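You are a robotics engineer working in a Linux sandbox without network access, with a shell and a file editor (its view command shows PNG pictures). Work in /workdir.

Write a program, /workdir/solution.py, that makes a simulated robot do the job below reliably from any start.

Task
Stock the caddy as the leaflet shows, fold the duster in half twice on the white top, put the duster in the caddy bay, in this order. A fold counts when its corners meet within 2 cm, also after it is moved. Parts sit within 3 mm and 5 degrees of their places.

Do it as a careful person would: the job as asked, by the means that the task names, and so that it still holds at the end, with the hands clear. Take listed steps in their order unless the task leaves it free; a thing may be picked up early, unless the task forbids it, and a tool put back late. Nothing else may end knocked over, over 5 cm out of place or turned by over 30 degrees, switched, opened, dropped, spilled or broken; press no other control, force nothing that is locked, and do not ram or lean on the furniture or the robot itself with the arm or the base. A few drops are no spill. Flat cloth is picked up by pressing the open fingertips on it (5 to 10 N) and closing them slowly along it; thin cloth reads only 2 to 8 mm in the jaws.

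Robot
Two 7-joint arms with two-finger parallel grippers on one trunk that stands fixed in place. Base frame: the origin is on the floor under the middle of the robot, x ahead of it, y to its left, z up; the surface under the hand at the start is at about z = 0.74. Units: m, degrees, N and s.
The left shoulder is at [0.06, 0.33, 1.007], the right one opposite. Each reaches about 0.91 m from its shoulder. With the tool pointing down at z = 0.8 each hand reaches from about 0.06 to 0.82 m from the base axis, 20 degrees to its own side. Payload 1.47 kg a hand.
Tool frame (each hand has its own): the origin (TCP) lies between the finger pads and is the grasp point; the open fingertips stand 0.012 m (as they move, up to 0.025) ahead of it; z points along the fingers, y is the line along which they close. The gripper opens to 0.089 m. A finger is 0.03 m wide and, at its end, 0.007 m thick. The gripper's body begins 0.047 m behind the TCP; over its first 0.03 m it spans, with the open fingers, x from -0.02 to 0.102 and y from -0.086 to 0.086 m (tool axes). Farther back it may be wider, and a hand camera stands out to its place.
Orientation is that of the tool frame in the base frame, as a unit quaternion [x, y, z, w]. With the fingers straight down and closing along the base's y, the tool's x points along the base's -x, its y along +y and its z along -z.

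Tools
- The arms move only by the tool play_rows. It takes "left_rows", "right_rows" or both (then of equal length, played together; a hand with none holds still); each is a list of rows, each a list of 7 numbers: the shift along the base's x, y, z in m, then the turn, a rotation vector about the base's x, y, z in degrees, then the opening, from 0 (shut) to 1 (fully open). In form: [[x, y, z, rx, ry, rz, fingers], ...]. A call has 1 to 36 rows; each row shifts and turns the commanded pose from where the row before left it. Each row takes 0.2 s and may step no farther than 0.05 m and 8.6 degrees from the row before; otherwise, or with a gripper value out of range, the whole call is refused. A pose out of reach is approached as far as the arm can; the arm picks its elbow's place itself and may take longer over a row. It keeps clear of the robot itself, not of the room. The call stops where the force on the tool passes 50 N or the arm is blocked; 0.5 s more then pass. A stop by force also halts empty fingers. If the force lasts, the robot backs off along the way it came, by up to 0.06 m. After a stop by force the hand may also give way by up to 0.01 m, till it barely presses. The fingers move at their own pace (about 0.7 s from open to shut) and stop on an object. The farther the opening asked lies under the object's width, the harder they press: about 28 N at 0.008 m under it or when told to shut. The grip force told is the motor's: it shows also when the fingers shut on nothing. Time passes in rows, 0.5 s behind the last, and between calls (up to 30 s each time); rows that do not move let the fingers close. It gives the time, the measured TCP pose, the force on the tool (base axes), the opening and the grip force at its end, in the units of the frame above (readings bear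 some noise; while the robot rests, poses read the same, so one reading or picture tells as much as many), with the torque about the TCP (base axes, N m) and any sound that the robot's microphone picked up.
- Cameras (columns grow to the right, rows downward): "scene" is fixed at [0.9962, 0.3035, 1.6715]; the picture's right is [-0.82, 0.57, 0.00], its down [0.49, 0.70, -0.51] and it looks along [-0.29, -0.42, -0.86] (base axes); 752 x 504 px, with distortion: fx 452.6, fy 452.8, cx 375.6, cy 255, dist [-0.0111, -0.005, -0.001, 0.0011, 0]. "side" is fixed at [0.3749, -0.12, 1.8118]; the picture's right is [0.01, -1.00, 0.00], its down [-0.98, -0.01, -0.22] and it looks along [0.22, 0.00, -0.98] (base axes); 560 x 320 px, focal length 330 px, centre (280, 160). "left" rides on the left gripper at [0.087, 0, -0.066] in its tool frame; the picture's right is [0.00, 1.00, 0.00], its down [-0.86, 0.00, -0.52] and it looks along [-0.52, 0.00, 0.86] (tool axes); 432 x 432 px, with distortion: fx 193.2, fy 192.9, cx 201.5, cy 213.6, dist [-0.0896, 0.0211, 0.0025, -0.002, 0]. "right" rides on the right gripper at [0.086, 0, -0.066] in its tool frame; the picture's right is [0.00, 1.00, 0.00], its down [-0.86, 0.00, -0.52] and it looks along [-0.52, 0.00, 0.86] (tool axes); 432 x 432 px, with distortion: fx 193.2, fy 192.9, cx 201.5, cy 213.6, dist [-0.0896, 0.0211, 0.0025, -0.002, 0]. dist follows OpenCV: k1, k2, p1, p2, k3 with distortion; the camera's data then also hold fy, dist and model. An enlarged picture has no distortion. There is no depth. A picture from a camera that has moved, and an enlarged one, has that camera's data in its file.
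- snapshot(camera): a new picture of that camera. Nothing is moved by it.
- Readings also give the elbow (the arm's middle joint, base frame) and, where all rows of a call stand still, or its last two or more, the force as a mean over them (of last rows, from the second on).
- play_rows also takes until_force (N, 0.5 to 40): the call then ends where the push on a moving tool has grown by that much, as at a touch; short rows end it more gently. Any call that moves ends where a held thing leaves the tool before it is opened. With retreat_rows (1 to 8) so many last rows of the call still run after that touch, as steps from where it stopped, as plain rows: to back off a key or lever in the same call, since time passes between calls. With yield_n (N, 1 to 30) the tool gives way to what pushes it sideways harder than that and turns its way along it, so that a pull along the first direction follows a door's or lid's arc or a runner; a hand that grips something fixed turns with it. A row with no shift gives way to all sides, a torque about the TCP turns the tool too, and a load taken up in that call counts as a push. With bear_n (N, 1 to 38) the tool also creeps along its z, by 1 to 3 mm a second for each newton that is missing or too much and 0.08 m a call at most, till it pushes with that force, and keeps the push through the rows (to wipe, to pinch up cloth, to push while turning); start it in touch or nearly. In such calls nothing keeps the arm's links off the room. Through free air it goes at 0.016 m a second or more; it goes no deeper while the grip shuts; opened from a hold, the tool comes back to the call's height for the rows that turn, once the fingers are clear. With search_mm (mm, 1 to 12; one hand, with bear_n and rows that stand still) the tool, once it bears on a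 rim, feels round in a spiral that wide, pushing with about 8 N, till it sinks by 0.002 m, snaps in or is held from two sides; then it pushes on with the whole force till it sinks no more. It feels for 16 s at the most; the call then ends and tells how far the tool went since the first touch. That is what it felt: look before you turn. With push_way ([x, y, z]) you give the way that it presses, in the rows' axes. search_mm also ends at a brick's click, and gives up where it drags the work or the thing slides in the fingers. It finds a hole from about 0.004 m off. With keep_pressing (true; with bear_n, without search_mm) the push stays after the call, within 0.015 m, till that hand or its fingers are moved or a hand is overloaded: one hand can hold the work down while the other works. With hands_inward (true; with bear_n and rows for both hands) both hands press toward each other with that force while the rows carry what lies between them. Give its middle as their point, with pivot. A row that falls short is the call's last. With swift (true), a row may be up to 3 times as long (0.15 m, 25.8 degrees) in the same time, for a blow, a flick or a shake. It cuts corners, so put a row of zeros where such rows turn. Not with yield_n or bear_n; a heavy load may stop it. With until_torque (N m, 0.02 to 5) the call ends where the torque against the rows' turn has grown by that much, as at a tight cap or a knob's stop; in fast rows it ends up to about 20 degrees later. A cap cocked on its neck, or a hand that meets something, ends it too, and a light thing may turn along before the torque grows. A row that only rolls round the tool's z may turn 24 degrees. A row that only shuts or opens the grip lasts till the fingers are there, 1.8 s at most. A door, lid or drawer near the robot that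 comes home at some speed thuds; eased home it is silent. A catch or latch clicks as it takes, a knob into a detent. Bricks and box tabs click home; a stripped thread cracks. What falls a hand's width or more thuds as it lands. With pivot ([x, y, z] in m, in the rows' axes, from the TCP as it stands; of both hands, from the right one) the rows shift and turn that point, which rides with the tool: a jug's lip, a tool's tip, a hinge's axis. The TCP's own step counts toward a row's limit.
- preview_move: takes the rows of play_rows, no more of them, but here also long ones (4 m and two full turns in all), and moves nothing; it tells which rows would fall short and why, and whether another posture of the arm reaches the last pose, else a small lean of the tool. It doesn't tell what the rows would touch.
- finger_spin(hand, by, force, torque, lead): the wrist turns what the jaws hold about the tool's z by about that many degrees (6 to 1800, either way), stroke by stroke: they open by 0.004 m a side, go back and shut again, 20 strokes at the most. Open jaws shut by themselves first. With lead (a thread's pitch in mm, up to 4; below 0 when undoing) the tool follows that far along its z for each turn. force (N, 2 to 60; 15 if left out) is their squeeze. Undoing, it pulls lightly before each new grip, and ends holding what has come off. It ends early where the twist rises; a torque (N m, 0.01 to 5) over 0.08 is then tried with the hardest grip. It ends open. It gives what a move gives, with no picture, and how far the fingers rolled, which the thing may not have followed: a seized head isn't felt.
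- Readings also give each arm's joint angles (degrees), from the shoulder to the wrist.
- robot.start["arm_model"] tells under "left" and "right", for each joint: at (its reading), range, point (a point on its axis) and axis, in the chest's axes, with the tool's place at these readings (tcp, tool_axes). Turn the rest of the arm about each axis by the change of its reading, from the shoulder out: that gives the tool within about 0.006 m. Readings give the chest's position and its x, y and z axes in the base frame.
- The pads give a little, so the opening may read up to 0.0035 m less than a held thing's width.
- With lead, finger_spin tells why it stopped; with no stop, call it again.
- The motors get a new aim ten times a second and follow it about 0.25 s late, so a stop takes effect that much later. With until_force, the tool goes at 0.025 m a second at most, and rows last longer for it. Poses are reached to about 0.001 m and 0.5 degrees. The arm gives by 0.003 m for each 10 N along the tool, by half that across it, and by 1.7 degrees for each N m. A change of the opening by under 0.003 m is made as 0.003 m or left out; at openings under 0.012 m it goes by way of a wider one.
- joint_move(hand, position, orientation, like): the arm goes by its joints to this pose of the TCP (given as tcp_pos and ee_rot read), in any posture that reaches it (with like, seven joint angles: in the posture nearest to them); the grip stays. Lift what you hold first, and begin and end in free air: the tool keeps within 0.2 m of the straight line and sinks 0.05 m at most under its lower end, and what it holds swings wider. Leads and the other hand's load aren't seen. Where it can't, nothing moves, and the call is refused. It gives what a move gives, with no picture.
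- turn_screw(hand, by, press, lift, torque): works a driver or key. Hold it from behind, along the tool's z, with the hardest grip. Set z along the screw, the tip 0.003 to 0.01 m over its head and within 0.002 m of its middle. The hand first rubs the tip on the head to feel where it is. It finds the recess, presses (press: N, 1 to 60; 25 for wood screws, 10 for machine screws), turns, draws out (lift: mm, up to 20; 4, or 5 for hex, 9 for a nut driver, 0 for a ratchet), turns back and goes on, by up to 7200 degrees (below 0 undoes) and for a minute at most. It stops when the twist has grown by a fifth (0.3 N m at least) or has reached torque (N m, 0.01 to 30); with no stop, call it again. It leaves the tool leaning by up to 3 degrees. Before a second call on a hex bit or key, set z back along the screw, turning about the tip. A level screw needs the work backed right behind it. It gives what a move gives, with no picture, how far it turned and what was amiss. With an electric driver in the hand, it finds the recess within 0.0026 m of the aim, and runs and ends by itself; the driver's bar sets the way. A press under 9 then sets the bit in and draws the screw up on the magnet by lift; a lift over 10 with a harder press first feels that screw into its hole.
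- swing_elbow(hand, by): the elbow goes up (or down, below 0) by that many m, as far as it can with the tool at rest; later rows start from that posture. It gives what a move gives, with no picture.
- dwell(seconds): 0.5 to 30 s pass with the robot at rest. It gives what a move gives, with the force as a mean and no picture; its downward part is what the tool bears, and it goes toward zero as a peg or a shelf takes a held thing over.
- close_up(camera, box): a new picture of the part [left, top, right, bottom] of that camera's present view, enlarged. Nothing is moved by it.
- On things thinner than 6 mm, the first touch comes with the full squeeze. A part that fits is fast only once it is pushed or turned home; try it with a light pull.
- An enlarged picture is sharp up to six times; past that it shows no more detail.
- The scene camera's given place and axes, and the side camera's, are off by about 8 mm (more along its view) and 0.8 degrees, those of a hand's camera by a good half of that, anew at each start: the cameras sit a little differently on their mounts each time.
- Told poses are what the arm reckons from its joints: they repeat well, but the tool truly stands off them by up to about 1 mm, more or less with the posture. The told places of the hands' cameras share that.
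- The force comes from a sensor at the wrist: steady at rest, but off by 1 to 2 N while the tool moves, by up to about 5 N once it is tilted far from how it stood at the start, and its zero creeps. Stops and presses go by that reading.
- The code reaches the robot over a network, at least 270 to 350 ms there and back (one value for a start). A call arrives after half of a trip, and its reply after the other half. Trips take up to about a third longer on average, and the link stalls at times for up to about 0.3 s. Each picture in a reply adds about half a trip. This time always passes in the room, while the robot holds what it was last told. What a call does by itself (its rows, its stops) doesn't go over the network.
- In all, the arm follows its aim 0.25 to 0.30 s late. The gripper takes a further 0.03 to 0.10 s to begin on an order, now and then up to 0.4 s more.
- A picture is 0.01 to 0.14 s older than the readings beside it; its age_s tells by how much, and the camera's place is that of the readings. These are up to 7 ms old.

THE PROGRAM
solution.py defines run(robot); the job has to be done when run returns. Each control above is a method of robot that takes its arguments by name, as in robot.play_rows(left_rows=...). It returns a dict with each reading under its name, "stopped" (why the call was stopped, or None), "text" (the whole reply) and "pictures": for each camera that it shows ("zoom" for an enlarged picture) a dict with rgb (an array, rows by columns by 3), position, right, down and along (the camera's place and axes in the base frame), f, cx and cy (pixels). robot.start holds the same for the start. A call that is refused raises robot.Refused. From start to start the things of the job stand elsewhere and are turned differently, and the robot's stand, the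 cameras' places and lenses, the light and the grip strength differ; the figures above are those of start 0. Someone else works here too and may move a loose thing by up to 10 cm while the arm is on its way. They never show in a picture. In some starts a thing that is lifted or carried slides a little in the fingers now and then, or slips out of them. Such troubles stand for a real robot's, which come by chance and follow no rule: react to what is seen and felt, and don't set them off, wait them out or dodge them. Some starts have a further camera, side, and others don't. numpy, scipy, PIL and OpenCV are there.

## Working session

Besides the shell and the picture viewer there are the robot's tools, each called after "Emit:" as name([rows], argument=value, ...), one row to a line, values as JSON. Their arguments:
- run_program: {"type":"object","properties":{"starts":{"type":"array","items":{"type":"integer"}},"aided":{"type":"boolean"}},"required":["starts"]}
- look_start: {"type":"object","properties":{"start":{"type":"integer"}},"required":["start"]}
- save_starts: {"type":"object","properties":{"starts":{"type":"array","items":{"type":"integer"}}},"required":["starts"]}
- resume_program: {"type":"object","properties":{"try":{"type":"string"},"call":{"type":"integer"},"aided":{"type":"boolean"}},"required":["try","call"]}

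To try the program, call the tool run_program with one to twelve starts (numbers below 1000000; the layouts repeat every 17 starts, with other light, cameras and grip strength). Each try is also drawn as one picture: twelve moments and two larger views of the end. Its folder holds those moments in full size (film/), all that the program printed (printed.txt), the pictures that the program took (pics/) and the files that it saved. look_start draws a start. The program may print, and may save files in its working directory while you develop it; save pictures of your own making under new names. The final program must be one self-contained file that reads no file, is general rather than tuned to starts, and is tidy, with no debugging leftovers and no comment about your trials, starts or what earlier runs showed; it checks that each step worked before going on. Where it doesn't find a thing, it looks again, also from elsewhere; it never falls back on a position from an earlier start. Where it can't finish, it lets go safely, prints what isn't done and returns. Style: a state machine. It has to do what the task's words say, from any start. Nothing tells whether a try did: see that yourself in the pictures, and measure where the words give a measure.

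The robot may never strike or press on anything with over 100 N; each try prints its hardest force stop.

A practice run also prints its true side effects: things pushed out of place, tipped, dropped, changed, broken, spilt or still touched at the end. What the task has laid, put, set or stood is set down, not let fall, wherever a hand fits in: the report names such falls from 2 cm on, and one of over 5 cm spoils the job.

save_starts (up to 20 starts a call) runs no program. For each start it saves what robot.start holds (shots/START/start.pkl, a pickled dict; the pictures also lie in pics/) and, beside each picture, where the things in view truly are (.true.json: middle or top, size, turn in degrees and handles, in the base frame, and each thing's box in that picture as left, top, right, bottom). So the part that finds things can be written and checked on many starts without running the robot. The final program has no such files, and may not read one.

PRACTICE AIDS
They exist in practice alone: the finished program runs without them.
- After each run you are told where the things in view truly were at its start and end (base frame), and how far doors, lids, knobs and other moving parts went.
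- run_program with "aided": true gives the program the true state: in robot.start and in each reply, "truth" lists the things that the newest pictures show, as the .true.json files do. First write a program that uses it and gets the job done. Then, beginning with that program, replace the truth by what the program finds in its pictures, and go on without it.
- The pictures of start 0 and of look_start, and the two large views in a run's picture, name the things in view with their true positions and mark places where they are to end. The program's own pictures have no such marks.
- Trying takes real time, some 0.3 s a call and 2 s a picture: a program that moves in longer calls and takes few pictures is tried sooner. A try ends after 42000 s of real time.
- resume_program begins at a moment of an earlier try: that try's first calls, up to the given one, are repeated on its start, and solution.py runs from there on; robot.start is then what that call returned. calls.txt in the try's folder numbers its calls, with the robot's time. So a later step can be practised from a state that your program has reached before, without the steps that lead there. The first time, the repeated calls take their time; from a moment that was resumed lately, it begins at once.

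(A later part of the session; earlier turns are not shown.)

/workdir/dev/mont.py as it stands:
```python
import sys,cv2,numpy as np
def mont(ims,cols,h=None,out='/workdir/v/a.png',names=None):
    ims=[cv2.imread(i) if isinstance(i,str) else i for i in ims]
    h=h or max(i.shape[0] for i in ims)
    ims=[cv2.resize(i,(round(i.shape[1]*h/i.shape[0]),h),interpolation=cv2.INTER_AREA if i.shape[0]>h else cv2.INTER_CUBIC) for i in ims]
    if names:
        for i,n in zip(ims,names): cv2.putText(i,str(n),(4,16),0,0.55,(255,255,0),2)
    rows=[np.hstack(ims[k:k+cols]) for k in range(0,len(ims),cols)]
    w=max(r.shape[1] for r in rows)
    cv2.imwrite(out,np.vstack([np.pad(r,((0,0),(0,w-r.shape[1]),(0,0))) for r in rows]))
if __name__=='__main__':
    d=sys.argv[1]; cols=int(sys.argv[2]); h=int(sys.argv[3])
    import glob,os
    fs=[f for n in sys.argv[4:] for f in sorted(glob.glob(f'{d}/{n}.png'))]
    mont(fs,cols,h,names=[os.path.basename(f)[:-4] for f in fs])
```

```bash
cd /workdir/dev; cat rig.py dbg.py e4.py e5.py off.py
```

```text
# ---------------------------------------------------------------- the robot

SHORT = "fell short"


class Trouble(Exception):
    """A step did not work out."""


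class Rig:
    """The two arms and their cameras, moved by poses instead of rows."""

    def __init__(self, robot):
        self.robot = robot
        self.state = dict(robot.start)
        self.asked = {s: FULL_GAP for s in SIDES}
        self.lens = {s: dict(robot.start["pictures"][s]) for s in SIDES}
        self.white = {s: None for s in SIDES}
        self.mount = {s: np.zeros(6) for s in SIDES}
        model = robot.start["arm_model"]
        chest = np.array(robot.start["chest position"]), np.array(robot.start["chest axes"])
        self.shoulder = {s: chest[0] + np.array(model[s]["point"][0]) @ chest[1] for s in SIDES}
        self.bias = {s: tool_pose(self.lens[s])[0] - self.state[s + "_tcp_pos"] for s in SIDES}

    def call(self, name, **arguments):
        reply = getattr(self.robot, name)(**arguments)
        self.state.update(reply)
        return reply

    def pos(self, side):
        return self.bias[side] + self.state[side + "_tcp_pos"]

    def axes(self, side):
        return Rotation.from_quat(self.state[side + "_ee_rot"]).as_matrix()

    def force(self, side):
        return np.array(self.state[side + "_force"], float)

    def gap(self, side):
        return self.state[side + "_finger_gap"]

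    def azimuth(self, side, point):
        return bearing_of(np.asarray(point)[:2] - self.shoulder[side][:2])

    def slack(self, side, tcp, axes):
        """By how much the arm is longer than this pose needs."""
        wrist = tcp - 0.247 * axes[:, 2] - self.shoulder[side]
        along = wrist @ axes[:, 2]
        return 0.646 - math.hypot(np.linalg.norm(wrist - along * axes[:, 2]) - 0.076, along)

    def move(self, speed=0.22, spin=40.0, least=1, settle=0, left=None, right=None, **options):
        """Plays straight legs through (position, axes, gap) waypoints; None keeps a value. Gives why it stopped."""
        legs, goals = {}, {}
        for side, way in (("left", left), ("right", right)):
            if way is not None:
                poses = [(self.pos(side), self.axes(side), self.asked[side])]
                for point in way:
                    point = tuple(point) + (None,) * (3 - len(point))
                    poses.append(tuple(old if new is None else new for old, new in zip(poses[-1], point)))
                goals[side] = poses[-1]
                legs[side] = [(np.asarray(b[0], float) - a[0], turn_between(a[1], b[1]), a[2], b[2])
                              for a, b in zip(poses, poses[1:])]
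        counts = [max(least, *(math.ceil(max(np.linalg.norm(shift) / speed, np.linalg.norm(twist) / spin) / 0.2)
                               for shift, twist, _, _ in both)) for both in zip(*legs.values())]
        rows = {}
        for side, way in legs.items():
            rows[side] = [[*map(float, shift / n), *map(float, twist / n),
                           float(np.clip((a + (b - a) * (i + 1) / n) / FULL_GAP, 0, 1))]
                          for (shift, twist, a, b), n in zip(way, counts) for i in range(n)]
            rows[side] += [[0.0] * 6 + rows[side][-1][6:]] * settle
        for i in range(0, sum(counts) + settle, 36):
            reply = self.call("play_rows", **{s + "_rows": r[i:i + 36] for s, r in rows.items()}, **options)
            for side in rows:
                self.asked[side] = rows[side][i:i + 36][-1][6] * FULL_GAP
            if "left the tool" in (reply["stopped"] or ""):
                raise Trouble("something slipped out of the fingers")
            if reply["stopped"]:
                return reply["stopped"]
        for side, (tcp, axes, _) in goals.items():
            off = np.linalg.norm(self.pos(side) - tcp), np.linalg.norm(turn_between(self.axes(side), axes))
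            if "bear_n" not in options and (off[0] > 0.005 or off[1] > 2.5):
                return SHORT
        return None

    def go(self, side, *way, **options):
        return self.move(**{side: way}, **options)

    def grip(self, side, gap, rows=1):
        return self.go(side, (None, None, gap), least=rows, settle=1)

    def swing(self, side, tcp, axes):
        """Goes to a pose in free air by the joints, ending with the elbow up and a little outward."""
        inward = self.azimuth(side, tcp) * (-1 if side == "left" else 1)
        like = [inward + 35, 15, -40, 115, 25, 45, -15]
        try:
            self.call("joint_move", hand=side, position=[float(v) for v in tcp], like=like,
                      orientation=Rotation.from_matrix(axes).as_quat().tolist())
        except self.robot.Refused:
            self.go(side, (tcp, axes))

    def flipped(self, side):
        """Whether the wrist has bent over backward, which shortens the arm's reach."""
        joints = self.state[side + "_joint angles"]
        return joints[5] < 0 or abs(joints[4]) > 140

    def travel(self, side, tcp, axes, gap=None, safe=0.0, **options):
        """A straight move through free air; an awkward posture is first mended at the height `safe`."""
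        if not self.flipped(side) and not self.go(side, (tcp, axes, gap), **options) and not self.flipped(side):
            return
        here = self.pos(side)
        self.go(side, (at_height(here, max(here[2], safe)),))
        self.swing(side, at_height(tcp, max(tcp[2], safe)), axes)
        if self.go(side, (tcp, axes, gap), **options):
            raise Trouble("a pose was not reached")

    def look(self, side, at=None):
        """A picture by a hand's camera, enlarged to just hold the points `at`."""
        if at is None:
            picture = self.call("snapshot", camera=side)["pictures"][side]
        else:
            R = self.axes(side)
            right, down, along = (R @ CAMERA_AXES).T
            lens = dict(self.lens[side], position=self.pos(side) + R @ CAMERA_AT, right=right, down=down, along=along)
            size = np.array(lens["rgb"].shape[1::-1])
            px = np.clip(View(lens, 0.0, np.ones(3), self.mount[side]).project(np.reshape(at, (-1, 3))), 0, size)
            half = np.clip(np.ptp(px, axis=0).max() / 2 + 4, size.min() / 12, size.min() * 0.4)
            middle = np.clip((px.min(0) + px.max(0)) / 2, half, size - half)
            box = [int(v) for v in (*(middle - half), *(middle + half))]
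            picture = self.call("close_up", camera=side, box=box)["pictures"]["zoom"]
        view = View(picture, self.gap(side), self.white[side], self.mount[side])
        self.white[side] = view.white
        tcp, axes = tool_pose(picture)
        self.state[side + "_tcp_pos"] = tcp - self.bias[side]
        self.state[side + "_ee_rot"] = Rotation.from_matrix(axes).as_quat()
        return view


def eye_pose(eye, yaw, lean=LEAN):
    """The tool pose that puts the camera at `eye`."""
    axes = tool_axes(yaw, lean)
    return np.asarray(eye, float) - axes @ CAMERA_AT, axes


def aim_pose(target, distance, yaw, lean=LEAN):
    """The tool pose that shows `target` a little above the picture's middle, clear of the fingers."""
    camera = tool_axes(yaw, lean) @ CAMERA_AXES
    return eye_pose(target - distance * unit(camera[:, 2] - 0.25 * camera[:, 1]), yaw, lean)


def around(point, radius):
    return np.asarray(point, float) + radius * spokes(8)


@functools.lru_cache(None)
def hand_points(gap):
    """Points on the fingers, their links, the gripper's body and the camera, in the tool's axes."""
    tip = tip_length(gap)
    profile = [(0, 0), (0.007, 0), (0.007, 0.012), (0.013, 0.013), (0.013, 0.026), (0.015, 0.04), (0.03, 0.055),
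               (0.046, 0.07), (0, 0.02)]
    points = [(x, s * (gap / 2 + out), tip - back) for out, back in profile for s in (1, -1)
              for x in np.linspace(-0.015, 0.015, 5)]
    body = [(-0.024, -0.041, 0.05), (0.03, -0.041, 0.05), (0.102, -0.047, 0.025), (-0.06, -0.085, 0.04), (-0.06, -0.12, 0.04)]
    return np.array(points + [(x, y, z) for x, z, half in body for y in np.linspace(-half, half, 7)])


import pickle, os, traceback
np.set_printoptions(precision=4, suppress=True, linewidth=250)
T0 = time.time()
LOG = open('log.txt', 'a')
DBG = dict(pic=0, call=0, truth=None, rig=None)
def note(*a):
    print('  #', *[round(float(x), 4) if isinstance(x, (float, np.floating)) else x for x in a], file=LOG, flush=True)
def duster():
    for t in DBG['truth'] or []:
        if t['name'] == 'duster':
            return t
_call, _look = Rig.call, Rig.look
def call(self, name, **kw):
    DBG['rig'] = self
    try:
        r = _call(self, name, **kw)
    except Exception as e:
        print('REFUSED', name, e, file=LOG, flush=True); DBG['call'] += 1
        raise
    DBG['call'] += 1
    if r.get('truth'): DBG['truth'] = r['truth']
    if r.get('pictures'):
        DBG['pic'] = DBG['call']
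        p = dict(list(r['pictures'].values())[0]); os.makedirs('c', exist_ok=True)
        cv2.imwrite('c/%03d.png' % DBG['pic'], p.pop('rgb')[:, :, ::-1], [cv2.IMWRITE_PNG_COMPRESSION, 1]); pickle.dump(p, open('c/%03d.pkl' % DBG['pic'], 'wb'))
    else:
        s = self.state
        hs = [h for h in SIDES if h + '_rows' in kw or kw.get('hand') == h] or SIDES
        ex = [l[:170] for l in r['text'].split('\n') if not l.startswith(('time_s', 'left_', 'right_', 'chest')) and 'joints allow' not in l and 'changed by as much' not in l]
        print(DBG['call'], name[:5], 't%s/%.0f' % (s['time_s'], time.time() - T0), *['|%s%s F%s g%.1f/%.0f J%s' % (h[0], self.pos(h), self.force(h), 1e3 * self.gap(h), s[h + '_grasp_force'], np.round(s[h + '_joint angles']).astype(int).tolist()) for h in hs], 'TOUCH' if 'changed by as much' in r['text'] else '', ex or '', file=LOG, flush=True)
    return r
def look(self, side, at=None):
    v = _look(self, side, at)
    pickle.dump(dict(gap=v.gap, white=v.white, mount=self.mount[side], side=side, truth=DBG['truth'], state={k: x for k, x in self.state.items() if k not in ('pictures', 'arm_model', 'text')}), open('c/m%03d.pkl' % DBG['pic'], 'wb'))
    d = duster()
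    print(DBG['call'], 'pic', side, (d['own_corners'], d['lies_open']) if d and DBG.get('cloth') else '', file=LOG, flush=True)
    return v
Rig.call, Rig.look = call, look
def scene(rig, cam='scene', box=None):
    rig.call('close_up', camera=cam, box=box) if box else rig.call('snapshot', camera=cam)
    d = duster()
    print(DBG['call'], 'pic', cam, (d['own_corners'], d['lies_open']) if d else '', file=LOG, flush=True)
def stock_all(rig, b):
    st = Stocker(b)
    b.find_caddy(); b.calibrate(); b.survey(False)
    fails = 0
    while fails < 9:
        todo = [(k, i) for k in KINDS for i in k.seats if (k, i) not in b.seated]
        if not todo:
            st.check(); break
        kind, index = todo[0]
        try:
            part = st.choose(kind)
            if part and not part.lying:
                st.pick(part); st.place(index)
            elif part:
                fails += 1; st.right(part); b.survey(False)
            else:
                fails += 1; b.survey(True)
        except Trouble as e:
            note('TROUBLE', e); fails += 1
            if st.holds(): st.put_aside()
            elif st.held: st.let_go()
            b.survey(False)
    b.rise('right', 0.14); b.park('right')
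def run(robot):
    rig = Rig(robot)
    b = Bench(rig)
    try:
        stock_all(rig, b)
    except Exception:
        note(traceback.format_exc())
    finally:
        print('seated', len(b.seated))
def run(robot):
    rig = Rig.__new__(Rig); rig.robot = robot; rig.state = dict(robot.start); rig.asked = {s: FULL_GAP for s in SIDES}
    d = pickle.load(open('/workdir/shots/6/start.pkl', 'rb'))
    class R: start = d
    r0 = Rig(R); r0.robot = robot; r0.state.update(robot.start); rig = r0
    b = Bench(rig)
    p = np.array([0.624, -0.235, 0.754])
    rig.go('right', eye_pose([0.62, -0.23, 0.92], 0) + (FULL_GAP,)); rig.look('right', around(p, 0.04))
    rig.go('right', aim_pose(p, 0.16, -60, 45)); rig.look('right', around(p, 0.04))
    rig.go('right', aim_pose(p, 0.16, 0, 0)); rig.look('right', around(p, 0.04))
    rig.go('right', aim_pose(p, 0.16, 0, 55)); rig.look('right', around(p, 0.04))
    q = np.array([0.692, -0.143, 0.766])
    rig.go('right', aim_pose(q, 0.17, 20, 65)); rig.look('right', around(q, 0.04))
    rig.go('right', aim_pose(q, 0.17, 50, 65)); rig.look('right', around(q, 0.04))
    note(d['arm_model']['right']['range'])
    for lean in (60, 75, 90):
        for y, yaw in ((-0.05, 0), (0.1, 0), (-0.05, 30), (0.1, 30), (-0.15, 0)):
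            rig.swing('right', np.array([0.5, y, 0.95]), tool_axes(yaw, 30))
            if y != -0.05 or yaw: continue
            note(lean, y, yaw, rig.go('right', ([0.5, y, 0.9], tool_axes(yaw, lean)), ([0.47, y, 0.78],), ))
            rig.go('right', ([0.47, y, 0.95],))
        
import sys,pickle,glob,os,json
for _f in ['base','cam','caddy','parts','cloth']:
    if os.path.exists(f'/workdir/dev/{_f}.py'): exec(open(f'/workdir/dev/{_f}.py').read())
sys.path.insert(0,'/workdir/dev')
from mont import mont
np.set_printoptions(precision=4, suppress=True, linewidth=200)
def load(f,side='right',white=None,mount=np.zeros(6)):
    d=pickle.load(open(f,'rb')); v=View(d['pic'],d['state'][side+'_finger_gap'],white,mount); v.state=d['state']; return v
def grid(im,x0,y0,res,step,sx=1,sy=1):
    im=im.copy()
    for k in range(-200,200):
        u=int(round((k*step-x0)*sx/res)); v=int(round((k*step-y0)*sy/res))
        if 0<=u<im.shape[1]:
            im[:,u]=im[:,u]*0.6+np.array([0,255,255])*0.4; cv2.putText(im,'%g'%round(k*step*1000),(u+2,10),0,0.35,(255,0,0),1)
        if 0<=v<im.shape[0]:
            im[v]=im[v]*0.6+np.array([0,255,255])*0.4; cv2.putText(im,'%g'%round(k*step*1000),(2,v-2),0,0.35,(255,0,0),1)
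    return im
def gray(a,lo,hi): return cv2.cvtColor(np.clip((a-lo)/(hi-lo)*255,0,255).astype(np.uint8),cv2.COLOR_GRAY2BGR)
def pic(run,n):
    d=glob.glob(f'/workdir/runs/{run}*')[0]
    p=pickle.load(open(f'{d}/c/{n:03d}.pkl','rb')); p['rgb']=cv2.imread(f'{d}/c/{n:03d}.png')[:,:,::-1]
    m=pickle.load(open(f'{d}/c/m{n:03d}.pkl','rb')) if os.path.exists(f'{d}/c/m{n:03d}.pkl') else dict(gap=0.089,white=None,mount=np.zeros(6))
    v=View(p,m['gap'],m['white'],m['mount']); v.meta=m; return v
def note(*a): pass
```

```bash
cd /workdir/dev; cat stock.py
```

```text
# ---------------------------------------------------------------- what is on the top

Grip = collections.namedtuple("Grip", "tcp yaw lean gap width")


class Bench:
    """What is known of the top and the things on it."""

    def __init__(self, rig):
        self.rig = rig
        self.top, self.front = 0.74, None
        self.caddy, self.hand = None, "right"
        self.parts, self.seated, self.duster = [], set(), []

    def park(self, side):
        out = 1 if side == "left" else -1
        self.rig.swing(side, np.array([0.46, 0.33 * out, self.top + 0.34]), tool_axes(0, LEAN))

    def rise(self, side, height):
        here = self.rig.pos(side)
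        if here[2] < self.top + height - 0.003:
            self.rig.go(side, (at_height(here, self.top + height),))

    def travel(self, tcp, axes, gap=None, **options):
        self.rig.travel(self.hand, tcp, axes, gap, self.top + 0.19, **options)

    def look_down(self, eye, yaw, at):
        """A picture of the points `at` by the working hand, from the place `eye` or as near to it as the arm gets."""
        rig, side = self.rig, self.hand
        poses = [eye_pose(eye - back * heading(rig.azimuth(side, eye)), yaw, lean)
                 for back in np.arange(0, 0.4, 0.02) for lean in (LEAN, 40)]
        self.rise(side, 0.11)
        self.travel(*next(pose for pose in poses if rig.slack(side, *pose) > 0.005), FULL_GAP)
        return rig.look(side, at)

    def find_caddy(self):
        rig, views = self.rig, []
        for side in SIDES:
            self.rise(side, 0.2)
            self.park(side)
            rig.grip(side, FULL_GAP)
            views.append(rig.look(side))
        for x, y in ((0.6, -0.35), (0.6, 0.35), (0.6, 0.0), (None, None)):
            self.caddy = find_caddy(views, self.top)
            if self.caddy is not None:
                self.hand = "left" if self.caddy.origin[1] > 0 else "right"
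                return
            if x is not None:
                side = "left" if y > 0 else "right"
                rig.go(side, ([x, y, self.top + 0.3], tool_axes(0, LEAN)))
                views.append(rig.look(side))
                self.park(side)
        raise Trouble("the caddy was not found")

    def block_corners(self):
        return self.caddy.world([[a, b, 0] for a in (-0.09, 0.035) for b in (-0.135, 0.135)])

    def calibrate(self):
        """Learns how the working hand's camera sits, and the top's height, from several views of the block."""
        rig, side, views = self.rig, self.hand, []
        for distance, yaw, lean in ((0.21, 0, 30), (0.21, 45, 30), (0.25, 50, 48), (0.19, 0, 18), (0.21, -45, 30),
                                    (0.25, -50, 48)):
            pose = aim_pose(self.caddy.origin, distance, self.caddy.yaw + yaw, lean)
            if rig.slack(side, *pose) > 0:
                self.travel(*pose)
                views.append(rig.look(side, self.block_corners()))
        if len(views) < 3:
            raise Trouble("the caddy is out of reach")
        rough, _, _ = fit_caddy(views[:1], self.caddy, np.zeros(6))
        caddy, mount, share = fit_caddy(views, rough, np.zeros(6), True, reaches=(0.014, 0.01, 0.005, 0.0025, 0.0015))
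        note("calibrated", caddy.origin, caddy.yaw, mount, share)
        if share < 0.6:
            raise Trouble("the caddy's edges were not made out")
        self.caddy, rig.mount[side], self.top = caddy, mount, caddy.origin[2] - Caddy.BLOCK

    def track_caddy(self, view, others=()):
        """Brings the caddy's pose up to date from a view of its block. Tells whether the edges fit."""
        filled = [index for kind, index in self.seated if kind is CAPACITOR]
        for reaches in ((0.004, 0.002, 0.0015), (0.012, 0.006, 0.003, 0.0015)):
            view.hide([p.hull(0.002) for p in (*self.stocked(), *others)])
            caddy, _, share = fit_caddy([view], self.caddy, self.rig.mount[self.hand], filled=filled, reaches=reaches)
            view.hide([])
            note("caddy", caddy.origin, caddy.yaw, share)
            if share > 0.62:
                self.caddy = caddy
                return True
        return False

    def relocate_caddy(self, view):
        """Finds the caddy anew in a view from high above."""
        if not self.track_caddy(view):
            self.caddy = find_caddy([view], self.top) or self.caddy
            self.track_caddy(view)

    def seat(self, kind, index):
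        """A part as it sits in its place."""
        if kind is CAPACITOR:
            return Part(kind, self.caddy.world([0, index * Caddy.PITCH, kind.pin]))
        return Part(kind, self.caddy.world([Caddy.PIN_ROW, index * Caddy.PITCH, 0]))

    def stocked(self):
        return [self.seat(*place) for place in self.seated]

    def levels(self):
        """The heights at which a loose part may rest, each with the test for where that can be."""
        def free_block(xy):
            ok = self.caddy.on_block(xy, 0.005)
            for part in self.stocked():
                ok &= np.linalg.norm(xy - part.foot[:2], axis=-1) > 0.022
            return ok

        def free_top(xy):
            reach = np.linalg.norm(xy - self.rig.shoulder[self.hand][:2], axis=-1)
            return (self.caddy.distance(xy) > 0.008) & (self.inland(xy) > 0.004) & (reach < 0.89)

        return [(self.top, free_top),
                (self.top + Caddy.FLOOR, lambda xy: self.caddy.in_bay(xy, 0.008)), (self.top + Caddy.BLOCK, free_block)]

    def inland(self, points):
        """How far points lie behind the top's near edge."""
        return points[..., 0] - self.front[0] - self.front[1] * points[..., 1]

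    def detect(self, views, low, high, level, allowed, close=False):
        """What looks like a part on a level, standing or lying."""
        standing = find_parts(views, low, high, level, allowed, 0.001 if close else 0.0015)
        for view in views:
            view.hide([] if close else [p.hull(0.002) for p in self.stocked() + standing if p.score > 0.88])
        lying = find_lying(views, low, high, level, allowed, *((0.001, 5) if close else (0.002, 10)))
        for view in views:
            view.hide([])
        return standing + lying

    def survey(self, wide):
        """Finds the loose parts beside the caddy; if `wide`, also farther off and on the caddy."""
        out, views = 1 if self.hand == "left" else -1, []
        eyes = [(0.66, 0.2), (0.66, 0.0), (0.56, 0.1)]
        if wide:
            eyes += [(0.58, -0.16), (0.8, 0.08), (0.8, 0.36), (0.7, 0.56), (0.6, 0.38)]
        for x, y in eyes:
            eye = np.array([x, y * out, self.top + 0.33])
            views.append(self.look_down(eye, 0, at_height(eye, self.top) + [[0.3, 0, 0], [-0.15, 0.24, 0], [-0.15, -0.24, 0]]))
        self.front = self.front or find_front(views, self.top)
        if wide:
            self.relocate_caddy(views[-3])
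        half = 0.55 if wide else 0.36
        low, high = [self.front[0] - 0.04, 0.1 * out - half], [0.97, 0.1 * out + half]
        finds = [p for level in self.levels()[:3 if wide else 1] for p in self.detect(views, low, high, *level)]
        self.parts = apart([p for p in finds if p.score > 0.6], lambda p: p.score - 0.2 * p.lying)
        plan = Plan(low, high, 0.012)
        yellow = plan.mean(views, self.top + 0.01, lambda view: view.yellow > 0.17)[0] > 0.6
        heights = np.minimum(ndimage.distance_transform_edt(yellow) * plan.step, 0.065)
        self.duster = [solid(xy, self.top + z, 0.008) for xy, z in zip(plan.xy[yellow], heights[yellow])]
        note("survey", self.front, len(self.duster), [(p.kind.name, p.middle.round(3).tolist(), p.lying and round(bearing_of(p.axis)), round(float(p.score), 2)) for p in self.parts])

    def close_look(self, part, yaw):
        """Looks at a part and its neighbours from right above. Gives the part as seen, or None if it is not there."""
        view = self.look_down(at_height(part.middle, self.top + 0.215) - 0.01 * heading(yaw), yaw,
                              around(at_height(part.middle, part.level + 0.03), 0.085))
        level = min(self.levels(), key=lambda level: abs(level[0] - part.level))
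        fits = [verified(p, view) for p in self.detect([view], part.middle - 0.075, part.middle + 0.075, *level, True)]
        fresh = apart([p for p in fits if p.score > 0.6])
        note("close look", [(p.kind.name, p.middle.round(4).tolist(), p.lying and round(bearing_of(p.axis)), round(float(p.score), 2)) for p in fits])
        fresh = [p.reversed() if p.lying and p.axis @ part.axis < 0 else p for p in fresh]
        self.parts = fresh + [p for p in self.parts if p is not part and all(math.dist(p.middle[:2], q.middle[:2]) > (
            0.04 if p.lying or q.lying else 0.02) for q in fresh)]
        same = [p for p in fresh if p.kind is part.kind and math.dist(p.middle[:2], part.middle[:2]) < 0.025]
        return same[0] if same else None

    def solids(self, near, skip=None):
        """The things in the way around a place."""
        things = [p.solid() for p in self.parts + self.stocked() if p is not skip] + self.duster
        return np.array(self.caddy.solids() + [s for s in things if math.dist(s[:2], near[:2]) < 0.18])

    def slab(self):
        """The top itself, as a solid."""
        ahead = -math.degrees(math.atan(self.front[1]))
        return solid([self.front[0], 0, 0] + heading(ahead), self.top, 0.0, (1.0, 2.0), ahead)

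    def best_grip(self, part, grips):
        """Of (grip, merit) pairs, the one that is best when room for the hand counts too; with its merit."""
        solids, best = self.solids(part.middle, part), (None, -np.inf)
        for grip, merit in grips:
            axes = tool_axes(grip.yaw, grip.lean)
            if merit + 0.006 < best[1] or abs(wrap(grip.yaw - self.rig.azimuth(self.hand, grip.tcp))) > 105:
                continue
            if min(self.rig.slack(self.hand, grip.tcp + up * UP, axes) for up in (0, 0.06)) > 0.008:
                room = room_among(solids, grip.tcp + hand_points(grip.gap) @ axes.T)
                if room > 0.0005 and merit + min(room, 0.006) > best[1]:
                    best = grip, merit + min(room, 0.006)
        return best

    def upright_grips(self, part):
        """Grips with the fingers' lowest corners beside a standing part, as deep as its kind is gripped."""
        kind, straight = part.kind, self.rig.azimuth(self.hand, part.foot)
        for lean, play, yaw in itertools.product((LEAN, 40, 50), (0.006, 0.0035, 0.002), straight + np.arange(-100, 101, 5)):
            corner = tool_axes(yaw, lean) @ [-0.0142, 0, tip_length(2 * kind.radius) - 0.0005]
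            tcp = part.foot + (kind.height - kind.grip_depth) * UP + (lean - 45) * 0.0002 * heading(yaw) - corner
            merit = 0.6 * play - 0.00002 * abs(yaw - (straight + self.caddy.yaw) / 2) - 0.0003 * (lean - LEAN)
            yield Grip(tcp, yaw, lean, 2 * (kind.radius + play), 2 * kind.radius), merit

    def lying_grip(self, part, quarter, lean, shift, play):
        """A grip on a lying part, across it or by its ends, with the fingers just clear of what it lies on."""
        yaw = bearing_of(part.axis) + 90 * quarter
        axes, width = tool_axes(yaw, lean), part.kind.height if quarter % 2 else 2 * part.kind.radius
        tcp = part.middle + shift * heading(yaw)
        lowest = (tcp + hand_points(width) @ axes.T)[:, 2].min()
        return Grip(tcp + axes[:, 2] * (part.level + 0.003 - lowest) / axes[2, 2], yaw, lean, width + 2 * play, width)

    def lying_grips(self, part):
        for quarter, lean, shift, play in itertools.product(range(4), (0, LEAN, 45), (0, 0.005, -0.005, -0.01), (0.007, 0.004)):
            yield self.lying_grip(part, quarter, lean, shift, play), 0.6 * play - 0.2 * abs(shift) - 0.001 * (quarter % 2)

    def righting_grips(self, part):
        """Grips from straight above, near the upper end, that let a quarter turn stand the part up."""
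        return [(self.lying_grip(part, 0, 0, 0.0075, play), 0.6 * play) for play in (0.007, 0.004)]

    def free_spot(self, held, gap, poses, far):
        """Where a held part has most room. `poses` are (place, axes, merit); gives the tool's pose there."""
        best = (-np.inf, None, None)
        for place, axes, merit in poses:
            part = held.moved(np.zeros(3), axes)
            tcp = at_height(place - part.middle, self.top - part.level)
            if merit + far < best[0] or self.rig.slack(self.hand, tcp + 0.06 * UP, axes) < 0.015:
                continue
            solids = self.solids(place)
            hand = room_among(solids, tcp + hand_points(gap) @ axes.T)
            room = room_among(solids, at_height(tcp + part.middle, -1.0)[None]) - part.kind.radius
            if hand > 0.004 and room > 0.016 and merit + min(room, far) > best[0]:
                best = (merit + min(room, far), tcp, axes)
        if best[1] is None:
            raise Trouble("there is no room to set a part down")
        return best[1:]

    def open_places(self):
        middle = 0.1 if self.hand == "left" else -0.1
        places = Plan([self.front[0], middle - 0.2], [0.85, middle + 0.2], 0.02).at(self.top).reshape(-1, 3)
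        reach = np.linalg.norm((places - self.rig.shoulder[self.hand])[:, :2], axis=1)
        return places[(self.inland(places) > 0.06) & (self.caddy.distance(places) > 0.03) & (reach > 0.53) & (reach < 0.68)]


# ---------------------------------------------------------------- handling the parts

class Stocker:
    """Takes the loose parts, stands fallen ones up and sets them in their places."""

    CARRY = 0.066

    def __init__(self, bench):
        self.bench, self.rig = bench, bench.rig
        self.held, self.grip, self.taken_at = None, None, None

    @property
    def hand(self):
        return self.bench.hand

    def carried(self):
        return self.held.moved(self.rig.pos(self.hand), self.rig.axes(self.hand))

    def holds(self):
        return self.held is not None and -0.005 < self.rig.gap(self.hand) - self.grip.width < 0.003

    def take(self, part, grip):
        """Closes the fingers on a part, after a last look from just above it."""
        rig, bench, side = self.rig, self.bench, self.hand
        axes = tool_axes(grip.yaw, grip.lean)
        lowest = (grip.tcp + hand_points(grip.gap) @ axes.T)[:, 2].min()
        over = grip.tcp + (max(bench.top, part.level) + self.CARRY - 0.008 - lowest) * UP
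        bench.travel(at_height(over, max(rig.pos(side)[2], over[2])), axes, grip.gap)
        rig.go(side, (over, axes))
        view = rig.look(side, part.hull(0.011))
        seen = verified(part, view)
        note("last look", (seen.middle - part.middle) * 1000, seen.score)
        if seen.score < 0.4 or np.linalg.norm(seen.middle - part.middle) > 0.0025:
            raise Trouble("a part was no longer where it had been seen")
        if rig.go(side, (grip.tcp, axes), until_force=4):
            if rig.pos(side)[2] > grip.tcp[2] + 0.003:
                raise Trouble("the fingers met something on their way down")
            rig.go(side, (rig.pos(side) + 0.001 * UP,))
        rig.grip(side, grip.width - 0.01, 3)
        bench.parts = [p for p in bench.parts if p is not part]
        R = rig.axes(side)
        self.held, self.grip, self.taken_at = part.moved(-rig.pos(side) @ R, R.T), grip, part.middle
        self.held = self.held.moved([0, -self.held.middle[1], 0], np.eye(3))
        if not self.holds():
            raise Trouble("the fingers did not close on the part")

    def carry(self, tcp, axes):
        """Carries the held part to a pose or over it, no higher than the things on the way ask for."""
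        rig, bench, side = self.rig, self.bench, self.hand
        start, R = rig.pos(side), rig.axes(side)
        twist, shape = turn_between(R, axes), np.vstack([hand_points(self.grip.width), self.held.hull()])
        shares = np.linspace(0, 1, 1 + math.ceil(max(math.dist(start[:2], tcp[:2]) / 0.023, np.linalg.norm(twist) / 7, 1)))
        way = [(at_height(start + t * (tcp - start), 0.0), turn(t * twist) @ R) for t in shares]
        heights = []
        for place, turned in way:
            beside, above = offsets_from(np.vstack([bench.solids(place), bench.slab()]), place + shape @ turned.T)
            heights.append(0.009 - above[beside < 0.012].min(initial=start[2]))
        heights = np.maximum.accumulate(np.maximum(heights, start[2]))
        heights = np.r_[heights, [max(heights[-1], tcp[2])] * 2][2:]
        stopped = rig.go(side, *[(at_height(place, z), turned) for (place, turned), z in zip(way, heights)], speed=0.12)
        if not self.holds():
            raise Trouble("a part slipped out of the fingers")
        if stopped and stopped != SHORT:
            raise Trouble("the hand was stopped on its way")

    def let_go(self):
        self.rig.grip(self.hand, self.grip.width + 0.008)
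        self.held = None
        self.bench.rise(self.hand, 0.125)

    def set_down(self, tcp, axes):
        """Carries the held part over, lowers it until it touches and lets go."""
        rig, side = self.rig, self.hand
        self.carry(tcp, axes)
        if rig.go(side, (tcp + 0.01 * UP, axes), speed=0.1):
            raise Trouble("the free place was not reached")
        if not self.holds() or not rig.go(side, (tcp - 0.008 * UP, axes), until_force=3):
            raise Trouble("a part did not touch down")
        self.let_go()

    def put_aside(self):
        """Sets the held part down in a free place, the same way up as it was taken."""
        rig, side = self.rig, self.hand
        poses = [(place, tool_axes(rig.azimuth(side, place), self.grip.lean), 0.0) for place in self.bench.open_places()]
        self.set_down(*self.bench.free_spot(self.held, self.grip.width + 0.008, poses, 0.05))

    def choose(self, kind):
        """Of the parts of a kind, the one that is easiest to take, seen from close by. None if there is none."""
        bench = self.bench
        while any(p.kind is kind for p in bench.parts):
            plans = [(p, *bench.best_grip(p, [] if p.lying else bench.upright_grips(p))) for p in bench.parts if p.kind is kind]
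            part, grip, _ = max(plans, key=lambda plan: max(plan[2], -1.0) + 0.03 * min(plan[0].score, 0.8))
            part = bench.close_look(part, grip.yaw if grip else self.rig.azimuth(self.hand, part.middle))
            if part:
                return part
        return None

    def pick(self, part):
        grip, _ = self.bench.best_grip(part, self.bench.upright_grips(part))
        if not grip:
            raise Trouble(f"a {part.kind.name} stands where it cannot be taken")
        note("pick", part.kind.name, grip[1:])
        self.take(part, grip)

    def upper_end(self, part):
        """Turns what is known of a lying part so that its axis points to the end that belongs up."""
        rig, bench, side = self.rig, self.bench, self.hand
        yaw = rig.azimuth(side, part.middle)
        if part.kind is not CAPACITOR:
            return part if part.axis @ heading(yaw) > 0 else part.reversed()
        lean = 0.0
        for aside in (0.0, 0.1, -0.1):
            eye = at_height(part.middle, bench.top + 0.215) + aside * np.cross(part.axis, UP)
            lean += label_lean(part, bench.look_down(eye, yaw, part.hull(0.005)))
            note("label", lean)
            if abs(lean) > 6:
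                break
        if abs(lean) < 1.5 and self.taken_at is not None:
            lean = (part.middle - self.taken_at) @ part.axis
        return part if lean >= 0 else part.reversed()

    def right(self, part):
        """Stands a fallen part up near the top's edge, or first lays it where that can be done."""
        rig, bench, side = self.rig, self.bench, self.hand
        kind, bench.parts = part.kind, [p for p in bench.parts if p is not part]
        part = bench.close_look(self.upper_end(part), rig.azimuth(side, part.middle))
        if part is None or not part.lying:
            raise Trouble(f"the fallen {kind.name} was not found again")
        grip, _ = bench.best_grip(part, bench.righting_grips(part))
        note("right", part.middle, part.axis, grip)
        if grip:
            self.take(part, grip)
            places = [np.array([bench.front[0] + bench.front[1] * y + 0.032, y, 0]) for y in np.arange(-0.3, 0.3, 0.01)]
            ahead = -math.degrees(math.atan(bench.front[1]))
            poses = [(place, tool_axes(ahead, 90), -0.05 * abs(place[1])) for place in places if bench.caddy.distance(place) > 0.05]
            tcp, axes = bench.free_spot(self.held, grip.width + 0.008, poses, 0.04)
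            self.carry(tcp + 0.02 * heading(ahead), tool_axes(ahead, 0))
            self.set_down(tcp, axes)
            rig.go(side, (at_height(tcp, bench.top + 0.19), tool_axes(ahead, LEAN)))
            return
        grip, _ = bench.best_grip(part, bench.lying_grips(part))
        note("shift", grip)
        if not grip:
            raise Trouble(f"the fallen {kind.name} cannot be taken")
        self.take(part, grip)
        twist = bearing_of(part.axis) - grip.yaw
        turns = sorted(range(-90, 91, 30), key=lambda t: abs(wrap(t + twist)))[:2]
        poses = [(place, tool_axes(rig.azimuth(side, place) + t, grip.lean), -0.0002 * abs(wrap(t + twist)))
                 for place in bench.open_places() for t in turns]
        tcp, axes = bench.free_spot(self.held, grip.width + 0.008, poses, 0.05)
        self.taken_at = tcp + axes @ self.held.foot
        self.set_down(tcp, axes)

    def sight_held(self):
        """Looks how the held part sits in the fingers."""
        rig, side, part = self.rig, self.hand, self.carried()
        view = rig.look(side, part.hull(0.012))
        R, part = rig.axes(side), self.carried()
        for reaches in ((0.004, 0.002, 0.001), (0.008, 0.005, 0.003, 0.002, 0.001)):
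            foot, axis, share = fit_part(part.kind, view, part.foot, R[:, 1], reaches)
            note("held", (foot - part.foot) * 1000, axis, share)
            if share > 0.6:
                self.held = Part(part.kind, foot, axis).moved(-rig.pos(side) @ R, R.T)
                return
        raise Trouble("the held part was not made out")

    def press_home(self, home, axes):
        """Lowers the held part; where it catches on a rim, circles it under a light push. Tells whether it is home."""
        rig, side = self.rig, self.hand
        for radius in (0.0, 0.0008, 0.0016):
            if radius:
                middle = at_height(home, rig.pos(side)[2])
                rig.go(side, *[(p,) for p in (middle, *around(middle, radius), middle)], bear_n=7, push_way=[0, 0, -1])
            if rig.pos(side)[2] - home[2] > 0.0:
                rig.go(side, (at_height(rig.pos(side) if radius else home, home[2] - 0.006), axes), until_force=4)
            note("left", radius, (rig.pos(side) - home) * 1000, rig.force(side))
            if rig.pos(side)[2] - home[2] < 0.0015:
                return self.holds()
        return False

    def place(self, index):
        """Sets the held part in its place."""
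        rig, bench, side, kind = self.rig, self.bench, self.hand, self.held.kind
        for _ in range(3):
            axes = tool_axes(bench.caddy.yaw, self.grip.lean)
            stand_off = at_height(bench.seat(kind, index).foot, bench.top + self.CARRY) - 0.028 * heading(bench.caddy.yaw)
            self.carry(stand_off - axes @ self.held.foot, axes)
            if rig.flipped(side) or np.linalg.norm(self.carried().foot - stand_off) > 0.005:
                bench.travel(stand_off - axes @ self.held.foot, axes)
            if not bench.track_caddy(rig.look(side, bench.block_corners()), [self.carried()]):
                raise Trouble("the caddy was no longer where it had been seen")
            self.sight_held()
            seat = bench.seat(kind, index).foot
            tilt = np.degrees(np.cross(axes @ self.held.axis, UP))
            axes = tool_axes(bench.caddy.yaw, self.grip.lean)
            if np.linalg.norm(tilt) > 2.5:
                axes = turn(tilt) @ axes
            home = seat - axes @ self.held.foot
            rig.go(side, (home + (bench.top + self.CARRY - seat[2]) * UP, axes), (home + (abs(kind.pin) + 0.006) * UP,), speed=0.12)
            if self.press_home(home, axes):
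                self.let_go()
                bench.seated.add((kind, index))
                return
        raise Trouble(f"a {kind.name} would not go into its place")

    def check(self):
        """Looks over the block and strikes out the places whose part is not seen in them."""
        bench = self.bench
        views = [bench.look_down(bench.caddy.world([-0.04, y, 0.21]), bench.caddy.yaw, bench.block_corners())
                 for y in (0.05, -0.05)]
        bench.relocate_caddy(views[-1])
        for kind, index in list(bench.seated):
            seat, view = bench.seat(kind, index), views[index < 0]
            sunk = max(-kind.pin, 0.0)
            foot, _, share = fit_part(kind._replace(height=kind.height - sunk) if sunk else kind, view, seat.foot + sunk * UP)
            note("check", kind.name, index, (foot - seat.foot) * 1000, share)
            if share < 0.3 or math.dist(foot[:2], seat.foot[:2]) > 0.004:
                bench.seated.discard((kind, index))
```

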